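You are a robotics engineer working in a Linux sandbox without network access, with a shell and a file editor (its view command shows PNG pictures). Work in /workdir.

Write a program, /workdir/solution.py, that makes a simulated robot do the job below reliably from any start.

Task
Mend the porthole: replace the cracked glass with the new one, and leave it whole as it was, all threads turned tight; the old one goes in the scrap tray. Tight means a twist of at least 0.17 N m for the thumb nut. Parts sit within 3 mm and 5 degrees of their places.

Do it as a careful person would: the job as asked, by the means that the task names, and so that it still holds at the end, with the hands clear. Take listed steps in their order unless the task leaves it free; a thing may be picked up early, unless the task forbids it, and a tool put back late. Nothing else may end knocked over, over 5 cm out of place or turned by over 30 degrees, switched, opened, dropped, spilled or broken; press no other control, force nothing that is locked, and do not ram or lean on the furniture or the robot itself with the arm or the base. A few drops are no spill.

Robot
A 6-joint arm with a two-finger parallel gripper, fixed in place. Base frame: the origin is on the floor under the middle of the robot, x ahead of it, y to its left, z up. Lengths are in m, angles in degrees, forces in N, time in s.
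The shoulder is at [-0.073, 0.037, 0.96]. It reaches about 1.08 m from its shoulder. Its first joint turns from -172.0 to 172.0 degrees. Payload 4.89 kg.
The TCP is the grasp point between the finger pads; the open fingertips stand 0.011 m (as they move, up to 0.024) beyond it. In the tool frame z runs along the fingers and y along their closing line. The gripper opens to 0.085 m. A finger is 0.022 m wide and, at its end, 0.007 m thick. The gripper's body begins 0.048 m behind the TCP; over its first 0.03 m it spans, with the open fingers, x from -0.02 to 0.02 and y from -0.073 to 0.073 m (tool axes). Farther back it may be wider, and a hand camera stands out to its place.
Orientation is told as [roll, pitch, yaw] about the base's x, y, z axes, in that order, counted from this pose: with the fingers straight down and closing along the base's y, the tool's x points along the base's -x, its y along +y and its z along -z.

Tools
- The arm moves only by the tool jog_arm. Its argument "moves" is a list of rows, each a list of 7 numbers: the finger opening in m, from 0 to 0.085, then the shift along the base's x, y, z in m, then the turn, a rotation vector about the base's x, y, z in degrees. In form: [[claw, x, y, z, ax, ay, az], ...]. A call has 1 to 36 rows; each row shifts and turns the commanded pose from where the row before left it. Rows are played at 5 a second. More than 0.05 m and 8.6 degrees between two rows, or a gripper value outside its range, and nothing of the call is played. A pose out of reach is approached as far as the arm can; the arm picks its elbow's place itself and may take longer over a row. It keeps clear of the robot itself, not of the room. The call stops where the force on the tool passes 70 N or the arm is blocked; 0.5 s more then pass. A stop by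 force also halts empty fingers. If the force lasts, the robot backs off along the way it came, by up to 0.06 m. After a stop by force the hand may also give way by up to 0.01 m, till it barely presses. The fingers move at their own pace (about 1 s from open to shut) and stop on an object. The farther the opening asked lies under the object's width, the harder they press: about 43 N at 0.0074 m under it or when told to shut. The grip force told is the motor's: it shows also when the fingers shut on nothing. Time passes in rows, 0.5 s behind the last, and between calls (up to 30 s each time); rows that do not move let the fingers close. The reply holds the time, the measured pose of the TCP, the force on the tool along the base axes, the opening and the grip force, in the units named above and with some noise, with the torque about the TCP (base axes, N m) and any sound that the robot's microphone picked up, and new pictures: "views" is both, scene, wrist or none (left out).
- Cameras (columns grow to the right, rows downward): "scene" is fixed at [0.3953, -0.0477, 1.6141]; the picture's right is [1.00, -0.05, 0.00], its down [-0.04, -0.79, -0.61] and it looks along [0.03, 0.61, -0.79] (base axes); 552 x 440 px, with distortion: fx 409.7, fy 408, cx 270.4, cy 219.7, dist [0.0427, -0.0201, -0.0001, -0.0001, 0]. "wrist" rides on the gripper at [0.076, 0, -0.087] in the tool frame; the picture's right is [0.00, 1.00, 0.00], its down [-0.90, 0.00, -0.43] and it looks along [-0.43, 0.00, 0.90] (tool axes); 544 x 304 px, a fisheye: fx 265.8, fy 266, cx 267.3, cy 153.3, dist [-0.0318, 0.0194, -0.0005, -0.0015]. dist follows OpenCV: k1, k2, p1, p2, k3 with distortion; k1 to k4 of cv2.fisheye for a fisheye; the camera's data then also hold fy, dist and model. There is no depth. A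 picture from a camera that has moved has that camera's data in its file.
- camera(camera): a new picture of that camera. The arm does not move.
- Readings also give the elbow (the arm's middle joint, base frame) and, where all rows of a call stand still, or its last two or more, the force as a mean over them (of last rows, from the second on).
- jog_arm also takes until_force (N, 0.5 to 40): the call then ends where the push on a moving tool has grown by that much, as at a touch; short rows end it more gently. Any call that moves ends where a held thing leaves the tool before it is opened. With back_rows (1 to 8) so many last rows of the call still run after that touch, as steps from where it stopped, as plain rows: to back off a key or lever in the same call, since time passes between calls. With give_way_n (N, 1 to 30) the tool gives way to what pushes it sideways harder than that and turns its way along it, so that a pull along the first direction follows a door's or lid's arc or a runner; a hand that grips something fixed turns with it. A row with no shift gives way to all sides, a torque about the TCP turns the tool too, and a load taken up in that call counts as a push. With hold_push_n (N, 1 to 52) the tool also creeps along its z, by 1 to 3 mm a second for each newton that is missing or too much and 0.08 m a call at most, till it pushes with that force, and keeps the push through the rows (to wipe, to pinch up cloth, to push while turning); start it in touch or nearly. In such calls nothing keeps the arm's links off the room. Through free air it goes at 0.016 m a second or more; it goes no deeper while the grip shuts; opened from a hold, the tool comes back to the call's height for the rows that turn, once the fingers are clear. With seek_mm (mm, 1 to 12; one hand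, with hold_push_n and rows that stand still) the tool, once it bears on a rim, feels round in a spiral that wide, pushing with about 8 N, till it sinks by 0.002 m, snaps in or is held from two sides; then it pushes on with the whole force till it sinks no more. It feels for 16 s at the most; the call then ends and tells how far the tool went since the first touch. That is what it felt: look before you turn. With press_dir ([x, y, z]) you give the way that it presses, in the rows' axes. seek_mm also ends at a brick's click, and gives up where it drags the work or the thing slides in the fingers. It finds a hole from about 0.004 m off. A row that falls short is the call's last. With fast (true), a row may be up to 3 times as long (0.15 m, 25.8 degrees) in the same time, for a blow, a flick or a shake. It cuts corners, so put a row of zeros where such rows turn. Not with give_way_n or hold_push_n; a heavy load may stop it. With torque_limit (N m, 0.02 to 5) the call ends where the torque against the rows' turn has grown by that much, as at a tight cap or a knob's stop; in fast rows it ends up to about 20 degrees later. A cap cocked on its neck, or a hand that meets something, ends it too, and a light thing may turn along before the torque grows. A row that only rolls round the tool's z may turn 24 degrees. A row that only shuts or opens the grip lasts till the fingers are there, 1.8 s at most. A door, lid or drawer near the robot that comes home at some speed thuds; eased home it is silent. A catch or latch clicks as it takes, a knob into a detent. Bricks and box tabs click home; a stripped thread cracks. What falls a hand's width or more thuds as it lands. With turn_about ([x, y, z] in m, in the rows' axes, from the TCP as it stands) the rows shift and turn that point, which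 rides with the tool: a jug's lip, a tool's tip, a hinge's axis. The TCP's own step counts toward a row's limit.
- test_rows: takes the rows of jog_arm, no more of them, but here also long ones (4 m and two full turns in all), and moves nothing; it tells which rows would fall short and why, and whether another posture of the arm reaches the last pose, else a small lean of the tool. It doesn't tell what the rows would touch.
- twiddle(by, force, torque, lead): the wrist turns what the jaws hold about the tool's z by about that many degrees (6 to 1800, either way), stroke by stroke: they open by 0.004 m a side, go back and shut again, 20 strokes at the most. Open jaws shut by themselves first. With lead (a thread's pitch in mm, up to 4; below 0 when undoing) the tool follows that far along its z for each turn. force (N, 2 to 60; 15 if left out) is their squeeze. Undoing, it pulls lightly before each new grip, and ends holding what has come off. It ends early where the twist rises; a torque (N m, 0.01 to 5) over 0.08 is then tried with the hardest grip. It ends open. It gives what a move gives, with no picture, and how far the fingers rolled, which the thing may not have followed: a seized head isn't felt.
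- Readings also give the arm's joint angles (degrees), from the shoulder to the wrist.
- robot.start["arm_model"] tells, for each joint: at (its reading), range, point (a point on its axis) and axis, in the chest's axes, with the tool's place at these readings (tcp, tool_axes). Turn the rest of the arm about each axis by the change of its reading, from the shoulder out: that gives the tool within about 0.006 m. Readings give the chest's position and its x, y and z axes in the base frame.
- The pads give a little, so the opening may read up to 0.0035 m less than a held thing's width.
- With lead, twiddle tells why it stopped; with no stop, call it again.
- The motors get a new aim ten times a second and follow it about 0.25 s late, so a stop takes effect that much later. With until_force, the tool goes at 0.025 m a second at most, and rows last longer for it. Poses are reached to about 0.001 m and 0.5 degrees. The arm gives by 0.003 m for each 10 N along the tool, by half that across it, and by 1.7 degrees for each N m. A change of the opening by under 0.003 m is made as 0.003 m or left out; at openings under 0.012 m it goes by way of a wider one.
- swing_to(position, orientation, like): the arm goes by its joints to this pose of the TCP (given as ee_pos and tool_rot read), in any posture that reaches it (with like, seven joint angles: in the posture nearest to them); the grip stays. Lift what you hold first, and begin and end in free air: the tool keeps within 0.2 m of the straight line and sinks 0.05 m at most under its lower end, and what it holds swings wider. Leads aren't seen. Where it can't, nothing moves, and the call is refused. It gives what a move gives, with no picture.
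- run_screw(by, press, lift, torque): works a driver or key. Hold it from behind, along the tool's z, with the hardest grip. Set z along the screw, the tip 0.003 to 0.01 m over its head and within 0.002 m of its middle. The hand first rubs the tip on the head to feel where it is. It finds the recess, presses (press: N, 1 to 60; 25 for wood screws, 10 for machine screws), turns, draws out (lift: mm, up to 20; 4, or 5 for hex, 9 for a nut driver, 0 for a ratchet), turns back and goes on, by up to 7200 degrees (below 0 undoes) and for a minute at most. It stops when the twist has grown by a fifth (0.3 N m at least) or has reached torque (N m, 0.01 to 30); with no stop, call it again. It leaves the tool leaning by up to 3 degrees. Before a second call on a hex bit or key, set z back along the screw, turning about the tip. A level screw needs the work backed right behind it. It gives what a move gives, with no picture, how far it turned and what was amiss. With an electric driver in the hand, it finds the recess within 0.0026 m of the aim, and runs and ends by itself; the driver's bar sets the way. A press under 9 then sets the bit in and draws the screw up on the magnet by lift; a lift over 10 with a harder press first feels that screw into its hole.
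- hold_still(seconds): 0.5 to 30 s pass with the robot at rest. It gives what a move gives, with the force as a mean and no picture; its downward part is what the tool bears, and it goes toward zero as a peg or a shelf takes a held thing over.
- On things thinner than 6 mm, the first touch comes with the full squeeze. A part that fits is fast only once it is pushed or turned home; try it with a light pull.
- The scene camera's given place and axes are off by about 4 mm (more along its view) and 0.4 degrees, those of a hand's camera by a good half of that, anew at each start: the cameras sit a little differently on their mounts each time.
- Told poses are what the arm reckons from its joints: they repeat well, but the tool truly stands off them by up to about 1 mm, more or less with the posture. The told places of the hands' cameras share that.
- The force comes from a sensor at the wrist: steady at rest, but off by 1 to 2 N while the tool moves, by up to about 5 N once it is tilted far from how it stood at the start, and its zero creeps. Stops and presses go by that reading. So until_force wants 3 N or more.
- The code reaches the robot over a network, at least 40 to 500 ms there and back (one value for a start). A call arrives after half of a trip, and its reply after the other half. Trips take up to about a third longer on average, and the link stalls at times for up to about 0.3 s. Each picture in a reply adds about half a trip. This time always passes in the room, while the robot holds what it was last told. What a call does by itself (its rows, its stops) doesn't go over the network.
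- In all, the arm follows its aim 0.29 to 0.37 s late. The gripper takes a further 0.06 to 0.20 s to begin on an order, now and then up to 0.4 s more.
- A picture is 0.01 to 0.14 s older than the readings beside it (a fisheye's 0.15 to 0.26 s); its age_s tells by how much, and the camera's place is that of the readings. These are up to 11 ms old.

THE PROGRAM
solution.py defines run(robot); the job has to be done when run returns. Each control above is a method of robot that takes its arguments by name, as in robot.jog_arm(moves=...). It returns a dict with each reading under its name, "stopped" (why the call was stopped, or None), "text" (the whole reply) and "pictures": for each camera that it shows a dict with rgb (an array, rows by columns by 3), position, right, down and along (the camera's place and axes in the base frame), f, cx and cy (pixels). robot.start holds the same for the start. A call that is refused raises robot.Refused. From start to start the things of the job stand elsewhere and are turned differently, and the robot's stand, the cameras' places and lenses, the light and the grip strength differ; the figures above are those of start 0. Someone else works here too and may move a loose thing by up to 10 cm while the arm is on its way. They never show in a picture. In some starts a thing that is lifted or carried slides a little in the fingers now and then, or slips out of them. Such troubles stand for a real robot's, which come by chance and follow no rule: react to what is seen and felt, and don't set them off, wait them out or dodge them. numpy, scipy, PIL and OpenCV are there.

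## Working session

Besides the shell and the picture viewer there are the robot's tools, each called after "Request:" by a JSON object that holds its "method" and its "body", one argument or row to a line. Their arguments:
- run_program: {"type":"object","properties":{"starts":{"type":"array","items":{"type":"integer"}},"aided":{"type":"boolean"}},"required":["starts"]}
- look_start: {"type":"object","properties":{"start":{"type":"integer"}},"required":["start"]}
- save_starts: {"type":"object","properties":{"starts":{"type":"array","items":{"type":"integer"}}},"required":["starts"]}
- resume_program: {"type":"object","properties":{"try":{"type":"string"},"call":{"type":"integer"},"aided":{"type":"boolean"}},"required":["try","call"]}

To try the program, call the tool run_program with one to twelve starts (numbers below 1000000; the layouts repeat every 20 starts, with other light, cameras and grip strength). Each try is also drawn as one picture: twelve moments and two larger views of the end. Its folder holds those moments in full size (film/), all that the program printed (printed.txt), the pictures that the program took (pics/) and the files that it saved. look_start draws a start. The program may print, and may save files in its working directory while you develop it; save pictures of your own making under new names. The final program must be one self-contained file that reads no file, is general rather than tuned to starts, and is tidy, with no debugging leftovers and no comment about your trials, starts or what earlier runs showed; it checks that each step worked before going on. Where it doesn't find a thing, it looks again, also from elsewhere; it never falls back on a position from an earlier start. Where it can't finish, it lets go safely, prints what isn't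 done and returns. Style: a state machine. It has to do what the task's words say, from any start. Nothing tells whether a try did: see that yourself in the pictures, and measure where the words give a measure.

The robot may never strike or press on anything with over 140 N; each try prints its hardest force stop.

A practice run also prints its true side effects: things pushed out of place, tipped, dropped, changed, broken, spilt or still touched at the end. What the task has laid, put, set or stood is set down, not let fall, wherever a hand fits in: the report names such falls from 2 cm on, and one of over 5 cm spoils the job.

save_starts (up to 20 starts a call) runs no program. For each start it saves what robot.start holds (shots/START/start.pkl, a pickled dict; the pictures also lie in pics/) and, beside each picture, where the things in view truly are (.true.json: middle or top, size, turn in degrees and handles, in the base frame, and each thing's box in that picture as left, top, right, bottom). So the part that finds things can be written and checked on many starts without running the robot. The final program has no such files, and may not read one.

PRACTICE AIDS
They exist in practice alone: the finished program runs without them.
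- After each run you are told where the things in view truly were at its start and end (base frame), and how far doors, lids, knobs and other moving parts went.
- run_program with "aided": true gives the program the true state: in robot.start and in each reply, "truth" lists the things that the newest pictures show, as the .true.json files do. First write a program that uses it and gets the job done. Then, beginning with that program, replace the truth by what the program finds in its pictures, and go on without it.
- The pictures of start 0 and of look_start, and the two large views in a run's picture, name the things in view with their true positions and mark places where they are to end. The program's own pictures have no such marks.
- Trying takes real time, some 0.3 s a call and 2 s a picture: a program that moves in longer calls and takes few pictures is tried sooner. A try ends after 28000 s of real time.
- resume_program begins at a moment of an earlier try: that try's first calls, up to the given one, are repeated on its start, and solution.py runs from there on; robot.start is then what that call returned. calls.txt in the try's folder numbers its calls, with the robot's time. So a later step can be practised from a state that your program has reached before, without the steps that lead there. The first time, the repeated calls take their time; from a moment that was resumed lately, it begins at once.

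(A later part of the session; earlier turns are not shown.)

```bash
cd /workdir && cat src/b_things.py src/d_find.py
```

```text
# ---------------------------------------------------------------------------------------------
# The things of the job. Each has its origin in the middle of its underside. Its marks are what
# the cameras look for; its blocks are convex lumps that the hand has to keep clear of.
# ---------------------------------------------------------------------------------------------
TABLE = 0.74
STUD_CIRCLE = 0.047
STUD_TOP = 0.069
LUG = (STUD_CIRCLE, 0, 0)


def drum(radius, low, high, centre=(0, 0, 0)):
    return np.array([polar(radius, angle, z) + centre
                     for z in (low, high) for angle in range(0, 360, 30)])


def around(times, *blocks):
    return [apply(pose(yaw=360 * i / times), block) for block in blocks for i in range(times)]


def hoop(inner, outer, height):
    return around(12, np.array([polar(radius, angle, z) for radius in (inner, outer)
                                for angle in (-16, 16) for z in (0, height)]))


def glass_rim(z, side):
    """The near half of the upper rim shines, and so does the far half of the lower one, which
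    refraction lifts to half height."""
    marks = ring(RIDGE, 0.0254, z, 40)
    marks[:, 6:9] = marks[:, 9:12] = side * 0.98 * marks[:, :3] * (1, 1, 0) / 0.0254 + 0.19 * UP
    return marks


def knurl(radius, z, count):
    """Upright lines round a wall."""
    marks = ring(EDGE, radius, z, count, face=0)
    marks[:, 3:6] = UP
    return marks


def side_on(marks):
    """The marks, showing only where their face is turned almost fully to the camera."""
    return marks * np.r_[[1] * 6, [0.19] * 6, 1]


class Thing:
    """Something on the table. It looks the same in as many turns about z as it has folds."""
    belly = 0.0     # depth of what may cling to its underside

    def __init__(self, name):
        self.name = name
        self.where = None


class Frame(Thing):
    folds = 1
    marks = np.vstack([ring(EDGE, 0.0706, 0.0288, 72), ring(BRASS, 0.063, 0.028, 18),
                       repeated(4, line(EDGE, (0.0845, -0.07, 0.0184), (0.0845, 0.07, 0.0184), 16),
                                ring(WOOD, 0.009, 0.02, 3, centre=(0.068, 0.068, 0)))])
    blocks = [box((-0.085, 0.085), (-0.085, 0.085), (0, 0.02)), drum(0.072, 0, 0.028),
              *hoop(0.027, 0.031, 0.032), *around(3, drum(0.003, 0, STUD_TOP, LUG))]
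    assembled = np.vstack([marks, ring(EDGE, 0.0076, 0.076, 12),
                           repeated(3, ring(HOLE, 0.0033, 0.074, 10, centre=LUG))])


class Tray(Thing):
    folds = 2
    floor = 0.004
    marks = repeated(2, line(EDGE, (0.06, -0.05, 0.031), (0.06, 0.05, 0.031), 12),
                     line(EDGE, (-0.045, 0.065, 0.031), (0.045, 0.065, 0.031), 12),
                     ring(RED, 0.047, 0.02, 8, span=(0, 180)))
    blocks = [box((-0.06, 0.06), (-0.065, 0.065), (0, floor)),
              *around(2, box((0.056, 0.06), (-0.065, 0.065), (0, 0.032)),
                      box((-0.06, 0.06), (0.061, 0.065), (0, 0.032)))]


class Board(Thing):
    folds = 4
    marks = repeated(4, line(EDGE, (0.115, -0.105, 0.009), (0.115, 0.105, 0.009), 12),
                     line(EDGE, (0.109, -0.1, 0.009), (0.109, 0.1, 0.009), 11),
                     line(GREY, (0.097, -0.1, 0.01), (0.097, 0.1, 0.01), 5))
    blocks = [box((-0.115, 0.115), (-0.115, 0.115), (0, 0.01))]


class Part(Thing):
    """A part of the porthole. It is taken across its width with the TCP at grip, and belongs at
    seat in the axes of its holder. While it is fitted there, it goes where the holder goes."""
    folds = 0       # a round part has none
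    waist = 0.005   # height of its middle
    steepest = 50   # the most that it may lean when it lies loose
    askew = 4       # the most that it may seem to lean in its seat
    sure = 0.6      # agreement at which a find needs no second opinion
    core = np.zeros((0, 3))     # points well inside it, where nothing else can be

    def __init__(self, name, holder, seat, fitted=True):
        super().__init__(name)
        self.holder, self.seat, self.fitted = holder, seat, fitted
        self.corners = np.vstack(self.blocks)
        self.attempts = 0       # how often in a row a step with it has failed


class Nut(Part):
    radius, width, opening, squeeze, grip = 0.0125, 0.0245, 0.036, 0.016, (0, 0, 0.031)
    waist, steepest = 0.0095, 180
    marks = np.vstack([ring(EDGE, 0.0121, 0.014, 24, wall=True), ring(HOLE, 0.0031, 0.014, 12),
                       ring(BRASS, 0.008, 0.014, 8), ring(BRASS, 0.0122, waist, 8, face=0),
                       ring(EDGE, 0.0121, 0.0055, 24, face=-1, wall=True),
                       ring(EDGE, 0.0068, 0, 12, face=-1), ring(HOLE, 0.003, 0, 12, face=-1),
                       ring(BRASS, 0.0095, 0.005, 8, face=-1),
                       side_on(ring(EDGE, 0.0068, 0, 24, face=0)),
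                       side_on(ring(BRASS, 0.0068, 0.002, 12, face=0)),
                       side_on(knurl(0.0122, waist, 36))])
    blocks = [drum(0.0125, 0.005, 0.014), drum(0.007, 0, 0.005)]
    core = ring(BRASS, 0.0075, waist, 8)[:, :3]


class Guard(Part):
    radius, width, opening, squeeze, grip = 0.056, 0.0157, 0.030, 0.006, (0, 0, 0.037)
    folds = 3
    marks = np.vstack([ring(EDGE, 0.0077, 0.02, 12), ring(GREY, 0.004, 0.02, 4),
                       repeated(3, ring(EDGE, 0.0089, 0.004, 12, centre=LUG, span=(-155, 155)),
                                ring(HOLE, 0.0033, 0.004, 6, centre=LUG),
                                ring(GREY, 0.006, 0.004, 5, centre=LUG),
                                line(GREY, (0.012, 0, 0.012), (0.036, 0, 0.004), 3))])
    blocks = [drum(0.008, 0.006, 0.02),
              *around(3, drum(0.009, 0, 0.004, LUG),
                      box((0.008, 0.024), (-0.002, 0.002), (0.008, 0.013)),
                      box((0.024, 0.04), (-0.002, 0.002), (0.003, 0.008)))]


class Bezel(Part):
    radius, width, opening, squeeze, grip = 0.056, 0.060, 0.072, 0.050, (0.002, 0, 0.021)
    folds = 3
    belly = 0.008
    marks = np.vstack([ring(EDGE, 0.0199, 0.009, 30), ring(BRASS, 0.025, 0.009, 12),
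                       repeated(3, ring(EDGE, 0.0295, 0.009, 10, span=(16, 104)),
                                ring(EDGE, 0.0088, 0.009, 10, centre=LUG, span=(-130, 130)),
                                ring(HOLE, 0.0035, 0.009, 6, centre=LUG),
                                line(EDGE, (0.031, 0.0061, 0.009), (0.04, 0.0061, 0.009), 2),
                                line(EDGE, (0.031, -0.0061, 0.009), (0.04, -0.0061, 0.009), 2),
                                ring(BRASS, 0.006, 0.009, 3, centre=LUG))])
    blocks = [*hoop(0.02, 0.03, 0.009),
              *around(3, drum(0.009, 0, 0.009, LUG), box((0.03, 0.04), (-0.006, 0.006), (0, 0.009)))]


class Gasket(Part):
    """It is soft, so it is taken by its wall, with one finger inside. The bezel presses it home."""
    radius, width, opening, squeeze, grip = 0.029, 0.0115, 0.022, 0.005, (0, 0.0235, 0.0262)
    askew, sure = 8, 0.5
    marks = np.vstack([ring(EDGE, 0.0288, 0.008, 36, wall=True), ring(EDGE, 0.021, 0.008, 30),
                       ring(RED, 0.025, 0.008, 16)])
    blocks = hoop(0.021, 0.029, 0.008)


class Glass(Part):
    radius, width, opening, squeeze, grip = 0.026, 0.0518, 0.066, 0.043, (0, 0, 0.029)
    sure = 0.7
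    marks = np.vstack([glass_rim(0.0163, 1), glass_rim(0.0075, -1)])
    blocks = [drum(0.026, 0, 0.016)]


class Relief:
    """The heights of the table and of some things on it, on a grid of millimetres."""
    SIZE = 1600
    CORNER = np.array([-0.3, -0.5])

    def __init__(self, things):
        self.grid = np.full((self.SIZE, self.SIZE), TABLE, np.float32)
        self.blocks = [apply(thing.where, block) for thing in things if thing.where is not None
                       for block in thing.blocks]
        for block in sorted(self.blocks, key=lambda corners: corners[:, 2].max()):
            hull = cv2.convexHull(self.cells(block).astype(np.int32))
            cv2.fillConvexPoly(self.grid, hull, float(block[:, 2].max()))

    def solid(self):
        """The space that the things fill, in layers of cubes of two millimetres."""
        solid = np.zeros((50, self.SIZE // 2, self.SIZE // 2), np.uint8)
        for block in self.blocks:
            hull = cv2.convexHull(self.cells(block).astype(np.int32) // 2)
            for layer in solid[self.layers(block).min():self.layers(block).max() + 1]:
                cv2.fillConvexPoly(layer, hull, 1)
        return solid

    @staticmethod
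    def layers(points):
        return np.clip((points[..., 2] - TABLE) * 500 - 0.25, 0, 49).astype(int)

    def inside(self, points):
        cells = self.cells(points) // 2
        return self.solid[self.layers(points), cells[..., 1], cells[..., 0]] > 0

    def cells(self, points):
        return np.clip((points[..., :2] - self.CORNER) * 1000 + 0.5, 0, self.SIZE - 1).astype(int)

    def height(self, points):
        cells = self.cells(points)
        return self.grid[cells[..., 1], cells[..., 0]]

    def clearance(self, points):
        return (points[..., 2] - self.height(points)).min(-1)

    def highest(self, place, radius):
        """The greatest height within a radius of a place."""
        column, row = self.cells(place)
        reach = int(1000 * radius)
        rows, columns = np.ogrid[-reach:reach + 1, -reach:reach + 1]
        patch = self.grid[row - reach:row + reach + 1, column - reach:column + reach + 1]
        return float(patch[np.hypot(rows, columns) <= reach].max())


def placed(points, poses):
    """Up to sixty of the points, at each of many poses."""
    points = points[::1 + len(points) // 60]
    return points @ poses[:, :3, :3].transpose(0, 2, 1) + poses[:, None, :3, 3]


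def strewn(centre, radius, count, leans=0.0):
    """Random poses on the table within a radius of a centre, leaning by the given angles."""
    reach, angle = radius * np.sqrt(RANDOM.random(count)), RANDOM.uniform(0, 2 * np.pi, count)
    spins = RANDOM.uniform(0, 360, (2, count))
    poses = np.tile(pose((0, 0, TABLE)), (count, 1, 1))
    angles = np.c_[spins[0], np.broadcast_to(leans, count), spins[1]]
    poses[:, :3, :3] = Rotation.from_euler("zyz", angles, degrees=True).as_matrix()
    poses[:, :2, 3] = centre[:2] + np.c_[reach * np.cos(angle), reach * np.sin(angle)]
    return poses


def fallen(part, centre, radius, count, relief):
    """Random poses in which a part might have come to rest on the relief."""
    if isinstance(part, Nut):
        leans = RANDOM.choice([0, 0, 180, 180, 42, 90, -1, -1], count)
        leans = np.where(leans < 0, np.degrees(np.arccos(RANDOM.uniform(-1, 1, count))), leans)
    else:
        leans = np.abs(RANDOM.normal(0, 18, count)) * (RANDOM.random(count) < 0.6)
    poses = strewn(centre, radius, count, leans)
    for batch in batches(poses):
        batch[:, 2, 3] -= relief.clearance(placed(part.corners, batch))
    poses[:, 2, 3] += part.belly * RANDOM.integers(2, size=count)
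    return poses


# ---------------------------------------------------------------------------------------------
# Knowing where things are
# ---------------------------------------------------------------------------------------------
HOVER = 0.12        # height of the TCP over the table at which the fingers clear the porthole
LIKELY = 0.42       # agreement below which a find is no find
CELL = 0.004        # step of the map of the table
LOOM = 2.2          # how steeply an unknown thing is taken to rise from its outline
OUTLINE = 0.5       # weight of a nut's outline beside the agreement of its lines
ALL_ROUND = (-135, -45, 45, 135)


def pulled_in(place, limit):
    """The place, brought nearer to the robot if it lies beyond that distance."""
    scale = min(1.0, limit / np.linalg.norm(place[:2]))
    return np.array([place[0] * scale, place[1] * scale, place[2]])


def hovering(hand):
    """The hand's pose, raised over the top of everything and brought within easy reach."""
    place = pulled_in(np.r_[hand[:2, 3], max(hand[2, 3], TABLE + HOVER)], 0.925)
    return pose(place - hand[:3, 3]) @ hand


def depth_inside(region):
    """For each cell of the table's map, how far it lies inside a region."""
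    padded = np.pad(region, 1).astype(np.uint8)
    return CELL * cv2.distanceTransform(padded, cv2.DIST_L2, 5)[1:-1, 1:-1]


def turned_like(where, model, folds):
    """Of the poses in which a thing looks the same, the one that is nearest to a model pose."""
    if not folds:
        axis = where[:3, 2]
        return pose(where[:3, 3], bearing(axis) if abs(axis[2]) < 0.9999 else 0, tilt_of(where))
    options = [where @ pose(yaw=360 * i / folds) for i in range(folds)]
    return max(options, key=lambda option: option[:3, 0] @ model[:3, 0])


class Bench:
    """The things on the table, and the ways of finding them with the cameras."""

    def __init__(self, arm):
        self.arm = arm
        self.frame, self.tray, self.board = Frame("frame"), Tray("scrap tray"), Board("board")
        frame = self.frame
        self.old_glass = Glass("cracked glass", frame, pose((0, 0, 0.028)))
        self.new_glass = Glass("new glass", frame, self.old_glass.seat, fitted=False)
        self.gasket = Gasket("gasket", frame, pose((0, 0, 0.039)))
        self.bezel = Bezel("bezel", frame, pose((0, 0, 0.047)))
        self.guard = Guard("guard", frame, pose((0, 0, 0.056)))
        self.nuts = [Nut(name + " nut", frame, pose(polar(STUD_CIRCLE, 120 * i, 0.06)))
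                     for i, name in enumerate(("first", "second", "third"))]
        self.parts = [self.old_glass, self.new_glass, self.gasket, self.bezel, self.guard, *self.nuts]
        self.spots = self.bare = self.unknown = None
        self.surveys = 0
        self.album = []     # views of the frame with nothing astray on it, and the hand's poses

    def relief(self, *without):
        things = [self.frame, self.tray, self.board, *self.parts]
        return Relief([thing for thing in things if thing not in without])

    def place(self, thing, where):
        thing.where = where
        for part in self.parts:
            if part.fitted and part.holder is thing:
                part.where = where @ part.seat

    def travel(self, goal):
        """The poses by which the empty hand gets to a goal over the top of everything."""
        aim = self.arm.aim
        if apart(aim, goal) < 0.004 and abs(self.arm.turn_to(goal)) < 3:
            return [goal]
        return [*[hovering(end) for end in (aim, goal) if end[2, 3] < TABLE + HOVER], goal]

    def headroom(self, points):
        """How far points are above the things on the table that are no part of the job."""
        if self.unknown is None:
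            return points[..., 2] - TABLE
        cells = np.round((points[..., :2] - self.spots[0, 0, :2]) / CELL).astype(int)
        cells = np.clip(cells, 0, len(self.unknown) - 1)
        return points[..., 2] - self.unknown[cells[..., 1], cells[..., 0]]

    def view_from(self, place, yaw, pitch=0.0):
        limit = 0.92 - 0.3 * max(0.0, place[2] - 0.9) - 0.004 * pitch
< truncated lines 328-333 >
...over a place, with the camera swung round it by each of the turns."""
        self.arm.opening = WIDE
        spot = np.r_[place[:2], max(TABLE + HOVER - 0.02, place[2] + height)]
        middle = self.arm.heading(spot)
        turns = sorted(turns, reverse=bool(self.arm.wrist < 0))
        return [self.view_from(spot, middle + turn) for turn in turns]

    def overviews(self, centre):
        """Three views from high up along the table, from a little elsewhere each time."""
        self.arm.opening = WIDE
        middle = np.r_[centre[:2], TABLE + 0.28] - polar(0.03, 137.5 * self.surveys)
        self.surveys += 1
        sides = sorted((-0.2, 0.0, 0.2), reverse=bool(self.arm.aim[1, 3] > centre[1]))
        return [self.view_from(middle + (0, side, 0), 0, 18) for side in sides]

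    def spot(self, thing, views, centre, radius):
        """The best fit of the frame, the tray or the board within a radius of a centre."""
        seeds = strewn(centre, radius, int(3000 + 150000 * radius ** 2))
        where, score = search(thing.marks, seeds, views, 2 * LEVEL)[0]
        if thing.where is not None:
            where = turned_like(where, thing.where, 4 if thing is self.frame else thing.folds)
        return where, score

    def follow(self, thing, views, least=0.0):
        """Finds the frame, the tray or the board anew in views of its place, and tells whether
        that worked. A shift of less than least is put down to the views."""
        for radius in (0.01, 0.14):
            where, score = self.spot(thing, views, thing.where[:3, 3], radius)
            if score > LIKELY:
                if apart(where, thing.where) >= least:
                    self.place(thing, where)
                return True
        return False

    def check(self, thing):
        """Looks where the frame or the tray stands now."""
        self.arm.opening = WIDE
        for _ in range(3):
            before = thing.where
            height = HOVER if thing is self.frame else 0.17
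            yaw = yaw_of(before) if thing is self.frame else self.arm.heading(before[:3, 3])
            view = self.view_from(before[:3, 3] + height * UP, yaw)
            if not self.follow(thing, [view]):
                self.survey()
            elif apart(before, thing.where) < 0.01:
                return
        raise Mishap("the %s is not to be found" % thing.name)

    def discover(self):
        """Finds the frame roughly: in the scene picture, else by looking round with the hand."""
        centre = np.array([0.5, 0.2, TABLE])
        scene = View(self.arm.robot.camera(camera="scene")["pictures"]["scene"])
        where, score = self.spot(self.frame, [scene], centre, 0.7)
        for angle in (35, 70, 0, -35, -70):
            if score > LIKELY:
                break
            place = polar(0.7, angle, TABLE + 0.3)
            where, score = self.spot(self.frame, [self.view_from(place, angle, 18)], place, 0.35)
        if score <= LIKELY:
            raise Mishap("the porthole is not to be found")
        self.place(self.frame, where)

    def calibrate(self):
        """Views the whole porthole from four sides. That tells which way it faces, and how the
        wrist camera really sits on the hand."""
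        place = self.frame.where[:3, 3]
        far = self.views_of(place, 0.2, (0,))
        where, score = search(Frame.marks, strewn(place, 0.03, 5000), far, LEVEL + UPRIGHT)[0]
        if score < LIKELY:
            raise Mishap("the porthole is not where it seemed to be")
        self.arm.mount = raised(self.arm.mount, TABLE - where[2, 3])
        self.place(self.frame, raised(where, TABLE - where[2, 3]))
        views = far + self.views_of(self.frame.where[:3, 3], HOVER, ALL_ROUND)
        spreads = np.r_[[0.003] * 3, [0.006] * 3, 0.003, 0.003, 0.03]

        def fitted(marks, start):
            def place(x):
                for view in views:
                    view.camera = view.hand @ nudged(self.arm.mount, x[:6])
                return nudged(start, np.r_[x[6:8], 0, 0, 0, x[8]])
            x = adjust(marks, place, views, spreads, (7, 6, 5, 4, 3, 2, 2, 1.5, 1.5))
            return place(x), nudged(self.arm.mount, x[:6])

        where = fitted(Frame.marks, self.frame.where)[0]
        holes = Frame.assembled[Frame.assembled[:, 12] == HOLE]
        where = max((where @ pose(yaw=90 * i) for i in range(4)),
                    key=lambda option: agreement(holes, option, views))
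        where, mount = fitted(Frame.assembled, where)
        if min(agreement(marks, where, views) for marks in (Frame.marks, holes)) < LIKELY:
            raise Mishap("the views of the porthole do not agree")
        self.arm.mount = mount
        self.place(self.frame, where)
        self.remember(views[1:])

    def remember(self, views):
        self.album = [(view, np.linalg.inv(self.frame.where) @ view.hand) for view in views]

    def changes(self):
        """Views that show only what is new on the frame; brass is hard to make out on brass."""
        self.arm.opening = WIDE
        return [self.arm.look(*self.travel(self.frame.where @ hand)).against(earlier)
                for earlier, hand in self.album]

    def survey(self):
        """Looks over the table for the frame, the tray, the board and the bare cloth between."""
        centre = self.frame.where[:3, 3]
        views = self.overviews(centre)
        for thing in (self.frame, self.tray, self.board):
            if thing.where is None or not self.follow(thing, views):
                where, score = self.spot(thing, views, centre, 0.45)
                if score > LIKELY:
                    self.place(thing, where)
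        steps = np.arange(-0.44, 0.44, CELL)
        self.spots = np.dstack(np.meshgrid(centre[0] + steps, centre[1] + steps, TABLE))
        green = [np.nan_to_num(view.share(GREEN, self.spots)) for view in views]
        self.bare = cv2.medianBlur((np.max(green, axis=0) > 0.5).astype(np.uint8), 3) > 0
        known = self.bare | (self.relief().height(self.spots) > TABLE + 0.001)
        self.unknown = TABLE + np.minimum(LOOM * depth_inside(~known), 0.24)
        return views

    def free_spots(self, part, room):
        """Places on the bare table with that much room round them, nearest to the part first."""
        free = self.bare & (self.relief(part).height(self.spots) < TABLE + 0.001)
        roomy = (depth_inside(free) > room) & (np.linalg.norm(self.spots[..., :2], axis=2) < 0.88)
        spots = self.spots[::2, ::2][roomy[::2, ::2]]
        return spots[np.argsort(np.linalg.norm(spots - part.where[:3, 3], axis=1))]

    def shun(self, part):
        """Strikes the place of a part off the bare table: something may lie under it."""
        if self.bare is not None:
            self.bare &= np.linalg.norm((self.spots - part.where[:3, 3])[..., :2], axis=2) > part.radius

    def candidates(self, part, views, centre, radius):
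        """Fits of a loose part within a radius of a centre, best first. It has to rest on
        something, and cannot be where something else is."""
        relief = self.relief(part)
        twins = [other.where[:3, 3] for other in self.parts if type(other) is type(part)
                 and other is not part and other.where is not None]

        def plausible(poses):
            corners, places = placed(part.corners, poses), poses[:, :3, 3]
            possible = ((corners[..., 2].min(1) > TABLE - 0.004)
                        & (np.linalg.norm(places[:, :2] - centre[:2], axis=1) < radius + 0.01)
                        & (poses[:, 2, 2] >= np.cos(np.radians(part.steepest + 0.1)) - 1e-3)
                        & ~relief.inside(placed(part.core, poses)).any(1))
            for twin in twins:
                possible &= np.linalg.norm(places - twin, axis=1) > 0.9 * part.radius
            afloat = np.maximum(relief.clearance(corners) - part.belly - 0.004, 0)
            strange = self.headroom(places) < -0.05
            return possible * np.where(strange, 0.6, 1) / (1 + (afloat / 0.01) ** 2)

        seeds = fallen(part, centre, radius, int(min(20000 + 3e6 * radius ** 2, 90000)), relief)
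        if part.where is not None:
            seeds = np.vstack([seeds, scattered(part.where[None], 500, FREE)])
        found = search(part.marks, seeds, views, FREE, plausible, 0.005 + radius / 10)
        if isinstance(part, Nut):
            found += [refine(part.marks, found[0][0] @ pose(2 * height * UP, pitch=180), views, FREE)
                      for height in (0.007, part.waist)]
        fits = [self.levelled(part, fit, views, relief) for fit in found]
        if isinstance(part, Nut):
            fits = [(where, score + OUTLINE * (np.mean([view.contrast(part.blocks, where)
                                                        for view in views]) - 0.5))
                    for where, score in fits]
        fits = [(where, score * plausible(where[None])[0]) for where, score in fits]
        return sorted(fits, key=lambda fit: -fit[1])

    @staticmethod
    def levelled(part, fit, views, relief):
        """The fit with the part lying flat, unless the views speak for a tilt. On even ground a
        nut cannot lean just a little."""
        where, score = fit
        middle = part.corners.mean(0)
        flat = pose(yaw=yaw_of(where)) if where[2, 2] > 0 else pose(pitch=180)
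        flat[:3, 3] = apply(where, middle) - flat[:3, :3] @ middle
        flat, flat_score = refine(part.marks, flat, views, FREE * (1, 1, 1, 1e-3, 1e-3, 1))
        even = np.ptp(relief.height(apply(flat, part.corners))) < 0.002
        doubt = 0.25 if isinstance(part, Nut) and even and abs(where[2, 2]) > 0.9 else 0.05
        return (flat, flat_score) if flat_score > score - doubt else fit

    def examine(self, part, place):
        """The best fit of a part in close views of a place."""
        fit = self.candidates(part, self.views_of(place, 0.1, (-50, 50)), place, 0.035)[0]
        found = fit[0][:3, 3]
        if fit[1] > part.sure - 0.25 and np.linalg.norm((found - place)[:2]) > 0.02:
            fit = self.candidates(part, self.views_of(found, 0.1, (-50, 50)), found, 0.02)[0]
        return fit

    def specks(self, nut, views):
        """Places on the table where the views show a lone speck of brass, the clearest first."""
        steps = np.arange(-1.0, 1.0, CELL)
        spots = np.dstack(np.meshgrid(steps, steps, TABLE + 0.008))
        brass = [np.nan_to_num(view.share(BRASS, spots)).astype(np.float32) for view in views]
        lone = np.sort([blur(share, 1.5) - 2 * blur(share, 6) for share in brass], axis=0)[-2:].mean(0)
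        peaks = (lone == cv2.dilate(lone, np.ones((9, 9)))) & (lone > 0.12)
        for other in self.nuts:
            if other is not nut:
                peaks &= np.linalg.norm(spots - other.where[:3, 3], axis=2) > 0.022
        return spots[peaks][np.argsort(-lone[peaks])][:3]

    def sightings(self, part):
        """Fits of a loose part in a widening search: where it was last, on the frame, round the
        last place or else on the parts board, and anywhere on the table."""
        middle, tried = self.frame.where[:3, 3], []

        def closer_looks(views, centre, radius, count):
            places = [where[:3, 3] for where, _ in self.candidates(part, views, centre, radius)]
            if isinstance(part, Nut):
                places = [*self.specks(part, views), *places[:2]]
            for place in places[:count]:
                if all(np.linalg.norm(place - other) > 0.015 for other in tried):
                    tried.append(place)
                    yield self.examine(part, place)

        if part.where is not None:
            yield self.examine(part, part.where[:3, 3])
            if isinstance(part, Nut):
                yield self.astray_on_frame(part)
        near = self.board.where if part.where is None else part.where
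        if near is not None:
            views = self.views_of(near[:3, 3], 0.19, (-90, 0, 90))
            yield from closer_looks(views, near[:3, 3], 0.165, 4)
        yield from closer_looks(self.survey(), middle, 0.42, 6)
        if isinstance(part, Nut):
            scene = View(self.arm.robot.camera(camera="scene")["pictures"]["scene"])
            for place in self.specks(part, [scene]):
                yield self.examine(part, place)

    def astray_on_frame(self, nut):
        """The best fit of a nut among what is new on the frame, where it shows no outline."""
        changes = self.changes()
        where, score = self.candidates(nut, changes, self.frame.where[:3, 3], 0.11)[0]
        if score > 0.12:
            views = changes + self.views_of(where[:3, 3], 0.1, (-50, 50))
            where, score = self.candidates(nut, views, where[:3, 3], 0.012)[0]
        return where, score + OUTLINE * 0.6

    def locate(self, part):
        """Searches for a loose part till it is found for sure, or takes the best likely find."""
        where, best = None, 0.0
        for fit in self.sightings(part):
            if fit[1] > best:
                where, best = fit
            if best > part.sure:
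                break
        if best < part.sure - 0.18:
            raise Mishap("the %s is not to be found" % part.name)
        part.where = turned_like(where, part.where, part.folds)

    def look_at(self, part):
        """Brings the part's place up to date. A loose nut may turn out to be on its stud."""
        if part.fitted:
            self.check(part.holder)
            return
        self.locate(part)
        if isinstance(part, Nut):
            off = np.linalg.inv(self.frame.where @ part.seat) @ part.where
            part.fitted = bool(np.linalg.norm(off[:2, 3]) < 0.003 and -0.003 < off[2, 3] < 0.012
                               and tilt_of(off) < 12)

    def lies_aside(self, part):
        """Whether the part lies flat, neither on the frame nor in the tray."""
        ground = Relief([self.frame, self.tray]).height(part.where[:3, 3])
        return not part.fitted and tilt_of(part.where) < 5 and ground < TABLE + 0.001

    def gasket_clings(self):
        """Whether the bezel, lying flat, has the gasket under it."""
        place = self.bezel.where[:3, 3]
        return place[2] - self.relief(self.bezel, self.gasket).highest(place, 0.025) > Bezel.belly / 2

    def sits_right(self, part):
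        """Checks by sight whether a part sits in its seat on the frame, and notes it if so."""
        views = self.views_of(self.frame.where[:3, 3], HOVER, ALL_ROUND)
        if not self.follow(self.frame, views):
            raise Mishap("the frame is not where it was")
        seat = self.frame.where @ part.seat
        where, score = refine(part.marks, seat, views, FREE)
        off = np.linalg.inv(seat) @ where
        if (score < min(LIKELY, part.sure - 0.15) or np.linalg.norm(off[:3, 3]) > 0.003
                or tilt_of(off) > part.askew):
            return False
        part.fitted, part.where = True, seat
        self.remember(views)
        return True
```

```bash
cd /workdir && diff src_v16/f_job.py src/f_job.py; cat sh.sh; cat x_t.py x_head.py; cat t2.py t10.py; ls runs | tail -30
```

```text
10a11
> HARD = 0.42         # twist up to which a nut is turned that is wedged short of tight
104c105
<     def tighten(self, nut, angle):
---
>     def tighten(self, nut, angle, limit=FIRM):
107c108
<         twist = self.strain(nut, -angle, FIRM)
---
>         twist = self.strain(nut, -angle, limit)
110a112,118
>     def tighten_by_rounds(self, nuts):
>         """Goes round and round the nuts, so that the parts under them are not drawn askew."""
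>         for _ in range(15):
>             nuts = [nut for nut in nuts if not self.tighten(nut, 35)]
>             if not nuts:
>                 return
> 
120c128
<         back = self.strain(nut, 30, TIGHT + 0.02)
---
>         back = self.strain(nut, 30, TIGHT + 0.03)
123c131
<         return back > TIGHT + 0.01 and forth > FIRM - 0.04
---
>         return back > TIGHT + 0.03 and forth > FIRM - 0.04
132c140
< STEPS = ("find porthole", "find new glass", "find tray", "remove nuts", "remove guard",
---
> STEPS = ("find porthole", "find tray", "find new glass", "remove nuts", "remove guard",
134c142
<          "fit bezel", "fit guard", "fit nuts", "tighten nuts", "test nuts")
---
>          "fit bezel", "fit guard", "fit nuts", "tighten nuts", "retighten nuts", "test nuts")
148c156
<         self.to_remove = list(self.bench.nuts)
---
>         self.to_remove, self.to_test = list(self.bench.nuts), list(self.bench.nuts)
173c181,183
<             self.arm.move(raised(self.arm.aim, max(0.0, TABLE + 0.2 - self.arm.aim[2, 3])))
---
>             clear = pose(pulled_in(self.arm.aim[:3, 3], 0.85), yaw_of(self.arm.aim))
>             clear[2, 3] = TABLE + 0.22
>             self.arm.move(*self.bench.travel(clear))
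190c200,201
<         handler.release()
---
>         if handler.held is not None or self.arm.aim[2, 3] < TABLE + HOVER + 0.02:
>             handler.release()
214c225,226
<         self.bench.confirm_seat(part)
---
>         if not self.bench.sits_right(part):
>             raise Mishap("the %s does not sit right" % part.name)
226,229d237
<         return self.find_new_glass
< 
<     def find_new_glass(self):
<         self.bench.locate(self.bench.new_glass)
233,234c241
<         if self.bench.tray.where is None:
<             self.bench.survey()
---
>         self.bench.survey()
236a244,247
>         return self.find_new_glass
> 
>     def find_new_glass(self):
>         self.bench.locate(self.bench.new_glass)
285,286c296,299
<         self.bench.look_at(self.bench.gasket)
<         self.fit(self.bench.gasket, 0.0037)
---
>         bench, gasket = self.bench, self.bench.gasket
>         bench.look_at(gasket)
>         if apart(gasket.where, bench.frame.where @ gasket.seat) > 0.005 or not bench.sits_right(gasket):
>             self.fit(gasket, 0.0037)
293,295c306
<         if not bench.gasket.fitted and not bench.gasket_clings():
<             return self.fit_gasket
<         if not bench.gasket.fitted:
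---
>         if bench.gasket_clings():
296a308,310
>         elif not bench.gasket.fitted:
>             return self.fit_gasket
>         bench.gasket.fitted = False
333,338c347
<         """Goes round and round the nuts, so that the parts under them are not drawn askew."""
<         loose = list(self.bench.nuts)
<         for _ in range(15):
<             loose = [nut for nut in loose if not self.spanner.tighten(nut, 35)]
<             if not loose:
<                 break
---
>         self.spanner.tighten_by_rounds(self.bench.nuts)
342,349c351,363
<         """A nut that is only wedged gets room when the others are eased."""
<         bench, spanner = self.bench, self.spanner
<         bench.check(bench.frame)
<         weak = [nut for nut in bench.nuts if not spanner.holds(nut)]
<         if not weak:
<             return None
<         print("test nuts: not yet tight: " + ", ".join(nut.name for nut in weak))
<         others = [nut for nut in bench.nuts if nut is not weak[0]]
---
>         """Ends the job when all the nuts hold, one after the other."""
>         self.bench.check(self.bench.frame)
>         for _ in range(len(self.to_test)):
>             if not self.spanner.holds(self.to_test[0]):
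>                 print("test nuts: the %s is not yet tight" % self.to_test[0].name)
>                 return self.retighten_nuts
>             self.to_test[0].attempts = 0
>             self.to_test.append(self.to_test.pop(0))
>         return None
> 
>     def retighten_nuts(self):
>         """A nut that is only wedged gets room when the others are eased, by more each time."""
>         spanner, (weak, *others) = self.spanner, self.to_test
351,352c365,367
<             spanner.loosen(nut, 35)
<         spanner.tighten(weak[0], 35)
---
>             spanner.loosen(nut, min(35 + 20 * weak.attempts, 95))
>         spanner.tighten(weak, 35, HARD)
>         weak.attempts += 1
355c370,371
<         return self.tighten_nuts
---
>         spanner.tighten_by_rounds(self.to_test)
>         return self.test_nuts
#!/bin/bash
# sh.sh run t0 t1 [grep -v pattern]  (compact)
/workdir/seg.sh $1 $2 $3 "${4:-pic|SPOT|CANDID|w 0.08|SURVEY}" | sed -E 's/uf=([0-9]+)[.0-9]*/uf\1/; s/ q7.* row/ row/; s/ q7.*//; s/Tz [-0-9.]+ //; s/, /,/g' | cut -c1-150

_CNT = {}; _Y = {}
def _stroke(self, nut, angle, *a, f=Spanner.stroke, **k):
    w = self.arm.wrist; r = f(self, nut, angle, *a, **k); _CNT[nut] = _CNT.get(nut, 0) + self.arm.wrist - w; return r
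Spanner.stroke = _stroke
def _cat(self, nut, f=Spanner.catches): _CNT[nut] = 0; return f(self, nut)
Spanner.catches = _cat
def _count(job, tag):
    job.arm.opening = WIDE
    for _ in range(2):
        job.bench.check(job.bench.frame)
        ts = [min([t for t in _ST["truth"] if t["name"] == "thumb nut"], key=lambda t: np.linalg.norm(np.array(t["centre"]) - n.where[:3, 3])) for n in job.bench.nuts]
        if len({id(t) for t in ts}) == 3: break
    fy = [t for t in _ST["truth"] if t["name"] == "porthole frame"][0]["yaw"]
    for n, t in zip(job.bench.nuts, ts):
        y = t["yaw"] - fy; c = _CNT[n] - 2160
        if n in _Y: c += wrap(_Y[n][0] - y - (c - _Y[n][1]))
        _Y[n] = (y, c); _CNT[n] = c + 2160
    _log("PROF COUNT", tag, [round(_CNT[n] - 2160) for n in job.bench.nuts], [round(1000 * t["centre"][2]) for t in ts], [(t["yaw"] - fy, t["tilt"]) for t in _ST["truth"] if t["name"] == "porthole guard"], "t=%.0f" % _ST["t"])

def _tn(self, f=Job.tighten_nuts):
    r = f(self); _count(self, "stalled"); return r
_tn.__name__ = "tighten_nuts"; Job.tighten_nuts = _tn
def _tr(self, f=Job.retighten_nuts):
    r = f(self); _count(self, "again"); return r
_tr.__name__ = "retighten_nuts"; Job.retighten_nuts = _tr
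def _te(self, f=Job.test_nuts):
    r = f(self)
    if r is None:
        _count(self, "DONE")
        if _ST["t"] < _AGAIN:
            for n in self.bench.nuts: self.spanner.loosen(n, 40)
            for n in self.bench.nuts:
                self.spanner.go_to(n, 150); self.spanner.stroke(n, float(np.clip(_CNT[n] - 2160 + 110 + 30 * RANDOM.random(), 10, 300))); self.spanner.let_go(); self.spanner.turns_out[n] = SHORT
            return self.tighten_nuts
    return r
_te.__name__ = "test_nuts"; Job.test_nuts = _te
_AGAIN = 1450; TIME_LIMIT = 1900

_CNT = {}; _Y = {}
def _stroke(self, nut, angle, *a, f=Spanner.stroke, **k):
    w = self.arm.wrist; r = f(self, nut, angle, *a, **k); _CNT[nut] = _CNT.get(nut, 0) + self.arm.wrist - w; return r
Spanner.stroke = _stroke
def _cat(self, nut, f=Spanner.catches): _CNT[nut] = 0; return f(self, nut)
Spanner.catches = _cat
def _prof(job, nut, total, step, limit=0.4, go=True):
    sp, arm = job.spanner, job.arm
    if go: sp.go_to(nut, -160 if total < 0 else 160)
    out = []; c = _CNT.get(nut, 0)
    for _ in range(int(round(abs(total / step)))):
        sp.stroke(nut, np.sign(total) * step); tz = arm.reading["wrist_torque"][2] - sp.idle; out.append("%d" % round(100 * tz))
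        if abs(tz) > limit: break
    _log("PROF", nut.name, "from %.0f to %.0f:" % (c - 2160, _CNT[nut] - 2160), " ".join(out), "Fz", arm.reading["ft_force"][2]); return abs(tz) > limit
def _count(job, tag):
    job.arm.opening = WIDE; nuts = [n for n in job.bench.nuts if n.fitted]
    for _ in range(2):
        job.bench.check(job.bench.frame)
        ts = [min([t for t in _ST["truth"] if t["name"] == "thumb nut"], key=lambda t: np.linalg.norm(np.array(t["centre"]) - n.where[:3, 3])) for n in nuts]
        if len({id(t) for t in ts}) == len(nuts): break
    fy = [t for t in _ST["truth"] if t["name"] == "porthole frame"][0]["yaw"]
    for n, t in zip(nuts, ts):
        y = t["yaw"] - fy; c = _CNT[n] - 2160
        if n in _Y: c += wrap(_Y[n][0] - y - (c - _Y[n][1]))
        _Y[n] = (y, c); _CNT[n] = c + 2160
    _log("PROF COUNT", tag, [round(_CNT[n] - 2160) for n in nuts], [round(1000 * t["centre"][2]) for t in ts], [(t["name"][-6:], round(1000 * t["centre"][2]), t["tilt"]) for t in _ST["truth"] if t["name"] in ("porthole guard", "porthole bezel", "porthole gasket")], "t=%.0f" % _ST["t"])
def _thread(job, nut):
    arm, bench, handler, spanner = job.arm, job.bench, job.handler, job.spanner
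    bench.look_at(nut); handler.take(nut)
    start = raised(nut.seat, THREAD * PITCH)
    h = handler.insert(start, 0.0018, arm.heading(apply(bench.frame.where, start[:3, 3])) + 155)
    spanner.turns_out[nut] = THREAD
    _log("PROF catches", nut.name, "%.1f" % (1000 * h), spanner.catches(nut))
    handler.held, nut.fitted = None, True
    spanner.run_down(nut); spanner.let_go(); _count(job, "down")
def _deep(job, nut, strokes):
    for i in range(strokes):
        if i: job.spanner.turns_out[nut] = 0.0
        nut.seat = pose(nut.seat[:3, 3] * (1, 1, 0) + (0, 0, 0.06 - max(0, _CNT[nut] - 2160) / 360000))
        hit = _prof(job, nut, -320, 8 if i == 0 else 16, limit=0.22)
        if hit: _prof(job, nut, 40, 5, go=False, limit=9); _prof(job, nut, -70, 5, go=False, limit=9)
        job.spanner.let_go(); _count(job, "seat")
        if hit: break
import re,sys
def squeeze(vals):
    out=[];flat=0
    for v in vals:
        if abs(v)<=5: flat+=1
        else:
            if flat: out.append('(%d)'%flat); flat=0
            out.append(str(v))
    if flat: out.append('(%d)'%flat)
    return ' '.join(out)
for s in sys.argv[2:]:
    print('==',s); n=0
    for l in open('runs/%s/log.txt'%s):
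        if not l.startswith('PROF'): continue
        m=re.match(r'PROF (\w+) nut from (\S+) to (\S+): (.*) Fz',l)
        if m: t='%s %s..%s: %s'%('ABC'[['first','second','third'].index(m[1])],m[2],m[3],squeeze(list(map(int,m[4].split()))))
        elif l.startswith('PROF NUTS'): t='   '+re.sub(r"[\[\]',]",'',l[10:].split('] [')[0])
        else: t=l[5:100].strip()
        print(t[:200]); n+=1
        if n>=int(sys.argv[1]): break
import re,sys
run,t0,t1=sys.argv[1],float(sys.argv[2]),float(sys.argv[3]); t=0; out=[]
for l in open('runs/%s/log.txt'%run):
    m=re.match(r'  c\d+ t=(\S+)',l)
    if m: t=float(m[1]); continue
    if not t0<=t<=t1: continue
    m=re.match(r'STRAIN (\w+) nut (\S+) idle (\S+) most (\S+): (.*)',l)
    if m:
        v=[int(x)-round(100*float(m[3])) for x in m[5].split()]; s=-1 if float(m[2])>0 else 1
        out.append('%s%s(%s)'%('ABC'[['first','second','third'].index(m[1])],'<' if s<0 else '>',' '.join(str(s*x) for x in v)))
    elif l.startswith('== STATE'): out.append('\n'+l.split()[2]+' %.0f:'%t)
    elif l.startswith('PROF COUNT'): out.append(re.sub(r'\] \[80.*','',l[11:].strip())+']')
print(' '.join(out))
031_start461
031_start462
031_start466
031_start467
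031_start469
031_start470
031_start471
031_start472
031_start473
031_start475
031_start479
032_start480
032_start481
032_start482
032_start486
032_start487
032_start489
032_start490
032_start491
032_start492
032_start493
032_start495
032_start499
033_start489
034_start489
035_start489
036_start489
037_start480
037_start481
037_start489
```

```bash
cd /workdir && ls runs | grep -E '^03[012]' | tr '\n' ' '; for r in 032_start480 032_start481; do echo; echo $r; python3 t10.py $r 0 1700 | cut -c1-1000; done
```

```text
030_start440 030_start441 030_start442 030_start446 030_start447 030_start449 030_start450 030_start451 030_start452 030_start453 030_start455 030_start459 031_start460 031_start461 031_start462 031_start466 031_start467 031_start469 031_start470 031_start471 031_start472 031_start473 031_start475 031_start479 032_start480 032_start481 032_start482 032_start486 032_start487 032_start489 032_start490 032_start491 032_start492 032_start493 032_start495 032_start499 
032_start480

find_porthole 0: 
find_tray 21: 
find_new_glass 33: 
remove_nuts 59: 
remove_nuts 146: 
remove_nuts 153: 
remove_nuts 241: 
remove_nuts 248: 
remove_nuts 336: 
remove_guard 343: 
remove_guard 383: 
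remove_bezel 389: 
remove_bezel 422: 
scrap_old_glass 428: 
scrap_old_glass 464: 
fit_new_glass 474: 
fit_bezel 528: 
fit_guard 585: 
recover 659: down [-130] down [-130, -130] down [-130, -129, -130] near [-11, -10, -14] end [-47, -51, -47]

032_start481

find_porthole 0: 
find_tray 20: 
find_new_glass 31: 
remove_nuts 57: 
remove_nuts 141: 
remove_nuts 147: 
remove_nuts 232: 
remove_nuts 239: 
remove_nuts 324: 
remove_guard 331: 
remove_guard 370: 
remove_bezel 377: 
remove_bezel 408: 
scrap_old_glass 414: 
scrap_old_glass 447: 
fit_new_glass 458: 
fit_bezel 512: 
fit_guard 568: down [-130] 
recover 736: down [-131, -130] down [-131, -130, -130] after [-59, -130, -130] after [-59, -59, -130] after [-59, -59, -61]
```

```bash
cd /workdir && for r in 031_start460 031_start461 031_start466; do echo; echo $r; python3 t10.py $r 800 1600 | grep -E 'tighten|test' | cut -c1-900; done
```

```text
031_start460

031_start461

031_start466
```

```bash
cd /workdir && for r in runs/02[5-9]* runs/03[01]*; do n=$(grep -c '^STRAIN' $r/log.txt 2>/dev/null); echo -n "$(basename $r):$n "; done; echo
```

```text
025_start346:0 026_start346:0 027_start380:92 027_start381:58 027_start383:57 027_start384:58 027_start385:58 027_start386:80 027_start388:66 027_start391:59 027_start394:0 027_start396:41 027_start397:83 027_start398:84 028_start400:0 028_start402:0 028_start405:0 028_start406:0 028_start407:0 028_start409:0 028_start411:0 028_start412:0 028_start413:0 028_start414:0 028_start417:0 028_start419:0 029_start421:167 029_start423:167 029_start424:0 029_start428:112 029_start430:89 029_start432:0 029_start434:51 029_start435:106 029_start436:104 029_start437:0 029_start438:157 029_start439:113 030_start440:0 030_start441:0 030_start442:0 030_start446:0 030_start447:0 030_start449:15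 030_start450:0 030_start451:0 030_start452:0 030_start453:22 030_start455:15 030_start459:0 031_start460:0 031_start461:0 031_start462:0 031_start466:0 031_start467:0 031_start469:0 031_start470:0 031_start471:0 031_start472:0 031_start473:0 031_start475:0 031_start479:0 
```

```bash
cd /workdir && for r in 029_start421 029_start438; do echo; echo $r; python3 t10.py $r 800 1900 | grep -E 'tighten|test' | cut -c1-620; done
```

```text
029_start421
tighten_nuts 1030: A>(2 1 2 0 2 1 2) B>(0 0 -2 1 1 2 1) C>(-1 0 1 1 0 3 -1) A>(2 3 3 3 3 2 1) B>(1 0 1 2 2 3 2) C>(0 2 2 0 1 3 0) A>(2 2 2 1 3 3 2) B>(1 2 0 1 1 3 1) C>(4 3 3 2 4 4 3) A>(1 3 0 2 2 3 3) B>(2 2 3 1 2 2 2) C>(4 3 3 5 5 7 8) A>(2 5 3 8 8 12 9) B>(3 3 3 2 2 3 0) C>(9 20 22 27 27 31) A>(1 17 20 26 38) B>(1 2 1 0 0 1 2) B>(1 2 1 0 1 3 2) B>(4 3 2 3 2 2 0) B>(3 2 4 4 5 2 2) B>(1 2 2 3 10 33) stalled [68, 213, 39] 
test_nuts 1328: A>(24 18 11 19 30 29 31) A<(26) A>(33) B>(24 25 17 8 28 38) B<(3 2 1 2 1 2) B>(3 2 3 1 13 39) 
retighten_nuts 1369: C<(7 27 38 29 23 19 11) A<(11 22 22 20 16 11 10) B>(22 23 13 6 22 37 31) C>(21 14 -1 21) A>(7 14 18 20) B>(11 3 3 2 1 2 3) C>(24 17 10 19 38) A>(13 17 7 22 34) B>(9 35) again [68, 256, 38] 
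test_nuts 1489: B>(18 33) B<(1 0 2 2 0 2) B>(3 0 1 1 8 33) 
retighten_nuts 1512: C<(-12 23 38 25 19 23 21 19 41 33 28) A<(4 12 6 9 8 3 5 6 4 5 -1) B>(18 35 36 31 24 16 16) C>(4 14 17 18) A>(1 6 5 8) B>(13 29 36) C>(7 14 22 32) A>(6 17 14 22 29 31) again [64, 256, 35] 
test_nuts 1625: B>(10 31) B<(1 3 3 2 1 3) B>(1 2 1 3 4 29 39) 
retighten_nuts 1649: C<(15 14 27 32 28 23 21 25 36 31 25 15 14 32 37) A<(7 6 3 2 4 3 4 9 2 3 2 3 1 2 2) B>(17 34 38 30 24 16 12) C>(5 11 15 16) A>(0 2 2 2) B>(13 30 31) C>(4 12 22 28 22 39) A>(7 26 21 16 6 19 30) again [20, 262, 41] 
test_nuts 1772: B>(4 6 11 12 11 5 5 17) B<(10 7 5 4 8 27) B>(7 13 12 16 15 19 21 23 36) C>(31) C<(11 16 33) C>(28 40) A>(5 6 5 6 10 13 8 15) A<(11 11 7 6 5 4) A>(7 7 8 12 10 10 18 39) 
retighten_nuts 1843: B<(-1 17 15 14 9 11 5) C<(16 36 33 28 21 17 15) A>(15 11 21 35 33 28 22) B>(6 8 5 13)

029_start438
tighten_nuts 886: A>(1 2 1 2 1 2 2) B>(2 2 2 1 1 0 1) C>(0 1 2 0 0 1 1) A>(1 0 3 1 4 1 2) B>(1 2 1 1 1 2 1) C>(3 3 1 1 2 2 2) A>(3 2 0 2 3 3 3) B>(0 0 1 0 1 3 1) C>(2 2 2 0 3 2 9) A>(4 1 2 1 2 4 19) B>(2 2 3 2 4 4 14) C>(5 4 6 5 7 6 8) A>(15 3 5 7 6 8 13) B>(29 22 16 7 11 26 31) C>(15 32) A>(17 26 34) stalled [59, 44, 20] 
test_nuts 1120: A>(3 23 30) A<(10 14 12 7 4 7) A>(6 6 14 17 24 27 26 17 11 4 21 33) 
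retighten_nuts 1150: B<(12 9 7 5 4 3 4) C<(7 7 6 5 3 5 4) A>(1 19 32 28 23 15 8) B>(5 6 9 10) C>(4 3 7 9) A>(-2 11 16 23 26 28 36) B>(5 16 8 9 25 43) C>(16 11 27 21 12 0 20) again [81, 40, 19] 
test_nuts 1267: A>(32) A<(18 33) A>(18 33) B>(19 19 13 6 15 27 29 23) B<(13 7 11 8 6 2) B>(3 7 11 13 14 19 13 4 14 28 28 23 16 7) 
retighten_nuts 1317: C<(16 13 8 8 6 4 15) A<(29 22 24 33 24 -3 10) B>(30 23 16 7 8 26 30) C>(5 4 9 10) A>(12 2 12 26) B>(33) C>(15 19 25 19 12 3 22) A>(7 8 8 26 34) C>(21 34) again [72, 44, 19] 
test_nuts 1441: B>(32) B<(8 15 7 10 4 -5) B>(8 6 10 14 25 32) 
retighten_nuts 1464: C<(15 11 9 5 6 4 19 10 3 4 4) A<(-2 20 24 31 26 14 8 6 24 37 30) B>(29 26 19 11 1 22 31) C>(3 6 0 16) A>(16 6 16 24) B>(24 21 25 31) C>(18 12 4 13 28 26 22) A>(20 9 3 23 36) again [72, 61, -25] 
test_nuts 1586: B>(16 5 18 38) B<(18 22) B>(25 35) C>(15 16 7 7 21 28 2 3) C<(4 12 29) C>(2 4 5 8 10 12 17 20 33) A>(23 12 7 14 29 35) A<(13 27) A>(24 30) DONE [75, 62, 19] A<(13 31 27 30 23 19 8 6) B<(13 0 17 30 20 30 25 21) C<(10 11 3 7 6 3 16 17) 
tighten_nuts 1737: A>(7 10 5 24 28 35) B>(16 22 30) C>(1 2 0 1 1 1 2) C>(0 1 0 0 3 2 2) C>(2 2 -1 1 1 2 2) C>(2 15 6 12 24 30) stalled [77, 57, -20] 
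test_nuts 1823: B>(9 13 27 33) B<(19 26) B>(25 38) C>(1 4 8 7 12 16 18 23) C<(14 13 14 5 5 4) C>(10 11 16 18 21 33) 
retighten_nuts 1869: A<(10 34 30 30 25 20 10) B<(14 1 16 26 22 31 28)
```

```bash
cd /workdir && awk '/^  c[0-9]+ t=/{split($2,a,"="); t=a[2]; if (t>1369 && t<1470 && $3=="n=1") {for(i=1;i<=NF;i++){if($i=="Tz")tz=$(i+1); if($i=="w")w=$(i+1); if($i=="q7")q=$(i+1)}; printf "%d/%d/%d ", q, tz*100, w*10000}} /^STRAIN/{if (t>1369 && t<1470) print "<-", $2, $4}' runs/029_start421/log.txt; echo;  awk '/^  c[0-9]+ t=/{split($2,a,"="); t=a[2]; if (t>1267 && t<1400 && $3=="n=1") {for(i=1;i<=NF;i++){if($i=="Tz")tz=$(i+1); if($i=="w")w=$(i+1); if($i=="q7")q=$(i+1)}; printf "%d/%d/%d ", q, tz*100, w*10000}} /^STRAIN/{if (t>1267 && t<1400) print "<-", $2, $4}' runs/029_start438/log.txt
```

```text
29/-3/335 0/0/335 -9/-26/242 -13/-37/246 -19/-28/250 -24/-22/250 -29/-18/250 -34/-10/250 <- third 35
-34/-1/335 -34/0/335 -9/-21/246 -14/-21/246 -19/-19/246 -24/-15/246 -29/-10/246 -34/-9/246 <- first 35
-34/0/331 -34/-2/335 9/25/250 14/15/250 19/8/246 24/24/242 29/39/246 34/33/250 <- second -35
34/0/335 34/-3/335 9/16/250 15/1/246 19/23/242 <- third -20
20/1/331 20/-1/331 0/0/331 9/16/246 14/20/246 19/22/246 <- first -20
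20/1/331 20/-1/331 9/5/250 14/5/250 19/4/250 24/3/250 29/4/250 34/5/250 <- second -35
34/2/335 34/-1/335 9/19/250 14/12/250 20/21/242 24/40/246 <- third -35
25/2/331 25/1/335 
0/-1/335 <- first -40
0/-19/242 -4/-34/246 <- first 30
0/17/242 4/32/246 <- first -70
5/-2/335 5/-4/335 0/-2/335 9/18/250 14/12/250 19/5/250 24/14/242 29/26/246 34/28/250 39/22/250 <- second -40
35/-14/250 30/-8/250 25/-12/250 20/-9/250 15/-7/250 10/-3/250 <- second 30
14/2/250 19/6/250 24/10/250 29/12/250 34/13/250 39/18/250 44/12/250 49/3/250 54/13/242 59/27/246 64/27/250 69/22/250 74/15/250 79/6/250 <- second -70
79/-2/335 79/-3/335 -10/-13/246 -15/-8/246 -20/-8/246 -25/-6/246 -30/-4/246 -34/-15/246 <- third 35
-35/-2/335 -35/-3/331 -9/-23/246 -14/-25/246 -19/-34/246 -24/-25/250 -29/2/250 -34/-11/250 <- first 35
-35/-1/335 -35/-4/335 9/22/250 15/15/250 20/6/250 25/7/246 29/25/246 34/28/250 <- second -35
35/-1/335 35/-4/335 10/3/242 15/8/242 20/9/242 <- third -20
20/-3/331 20/-4/331 0/-2/331 9/1/250 15/11/242 19/25/246 <- first -20
19/-2/335 19/-3/335 0/-1/335 <- second -35
5/-1/335 
```

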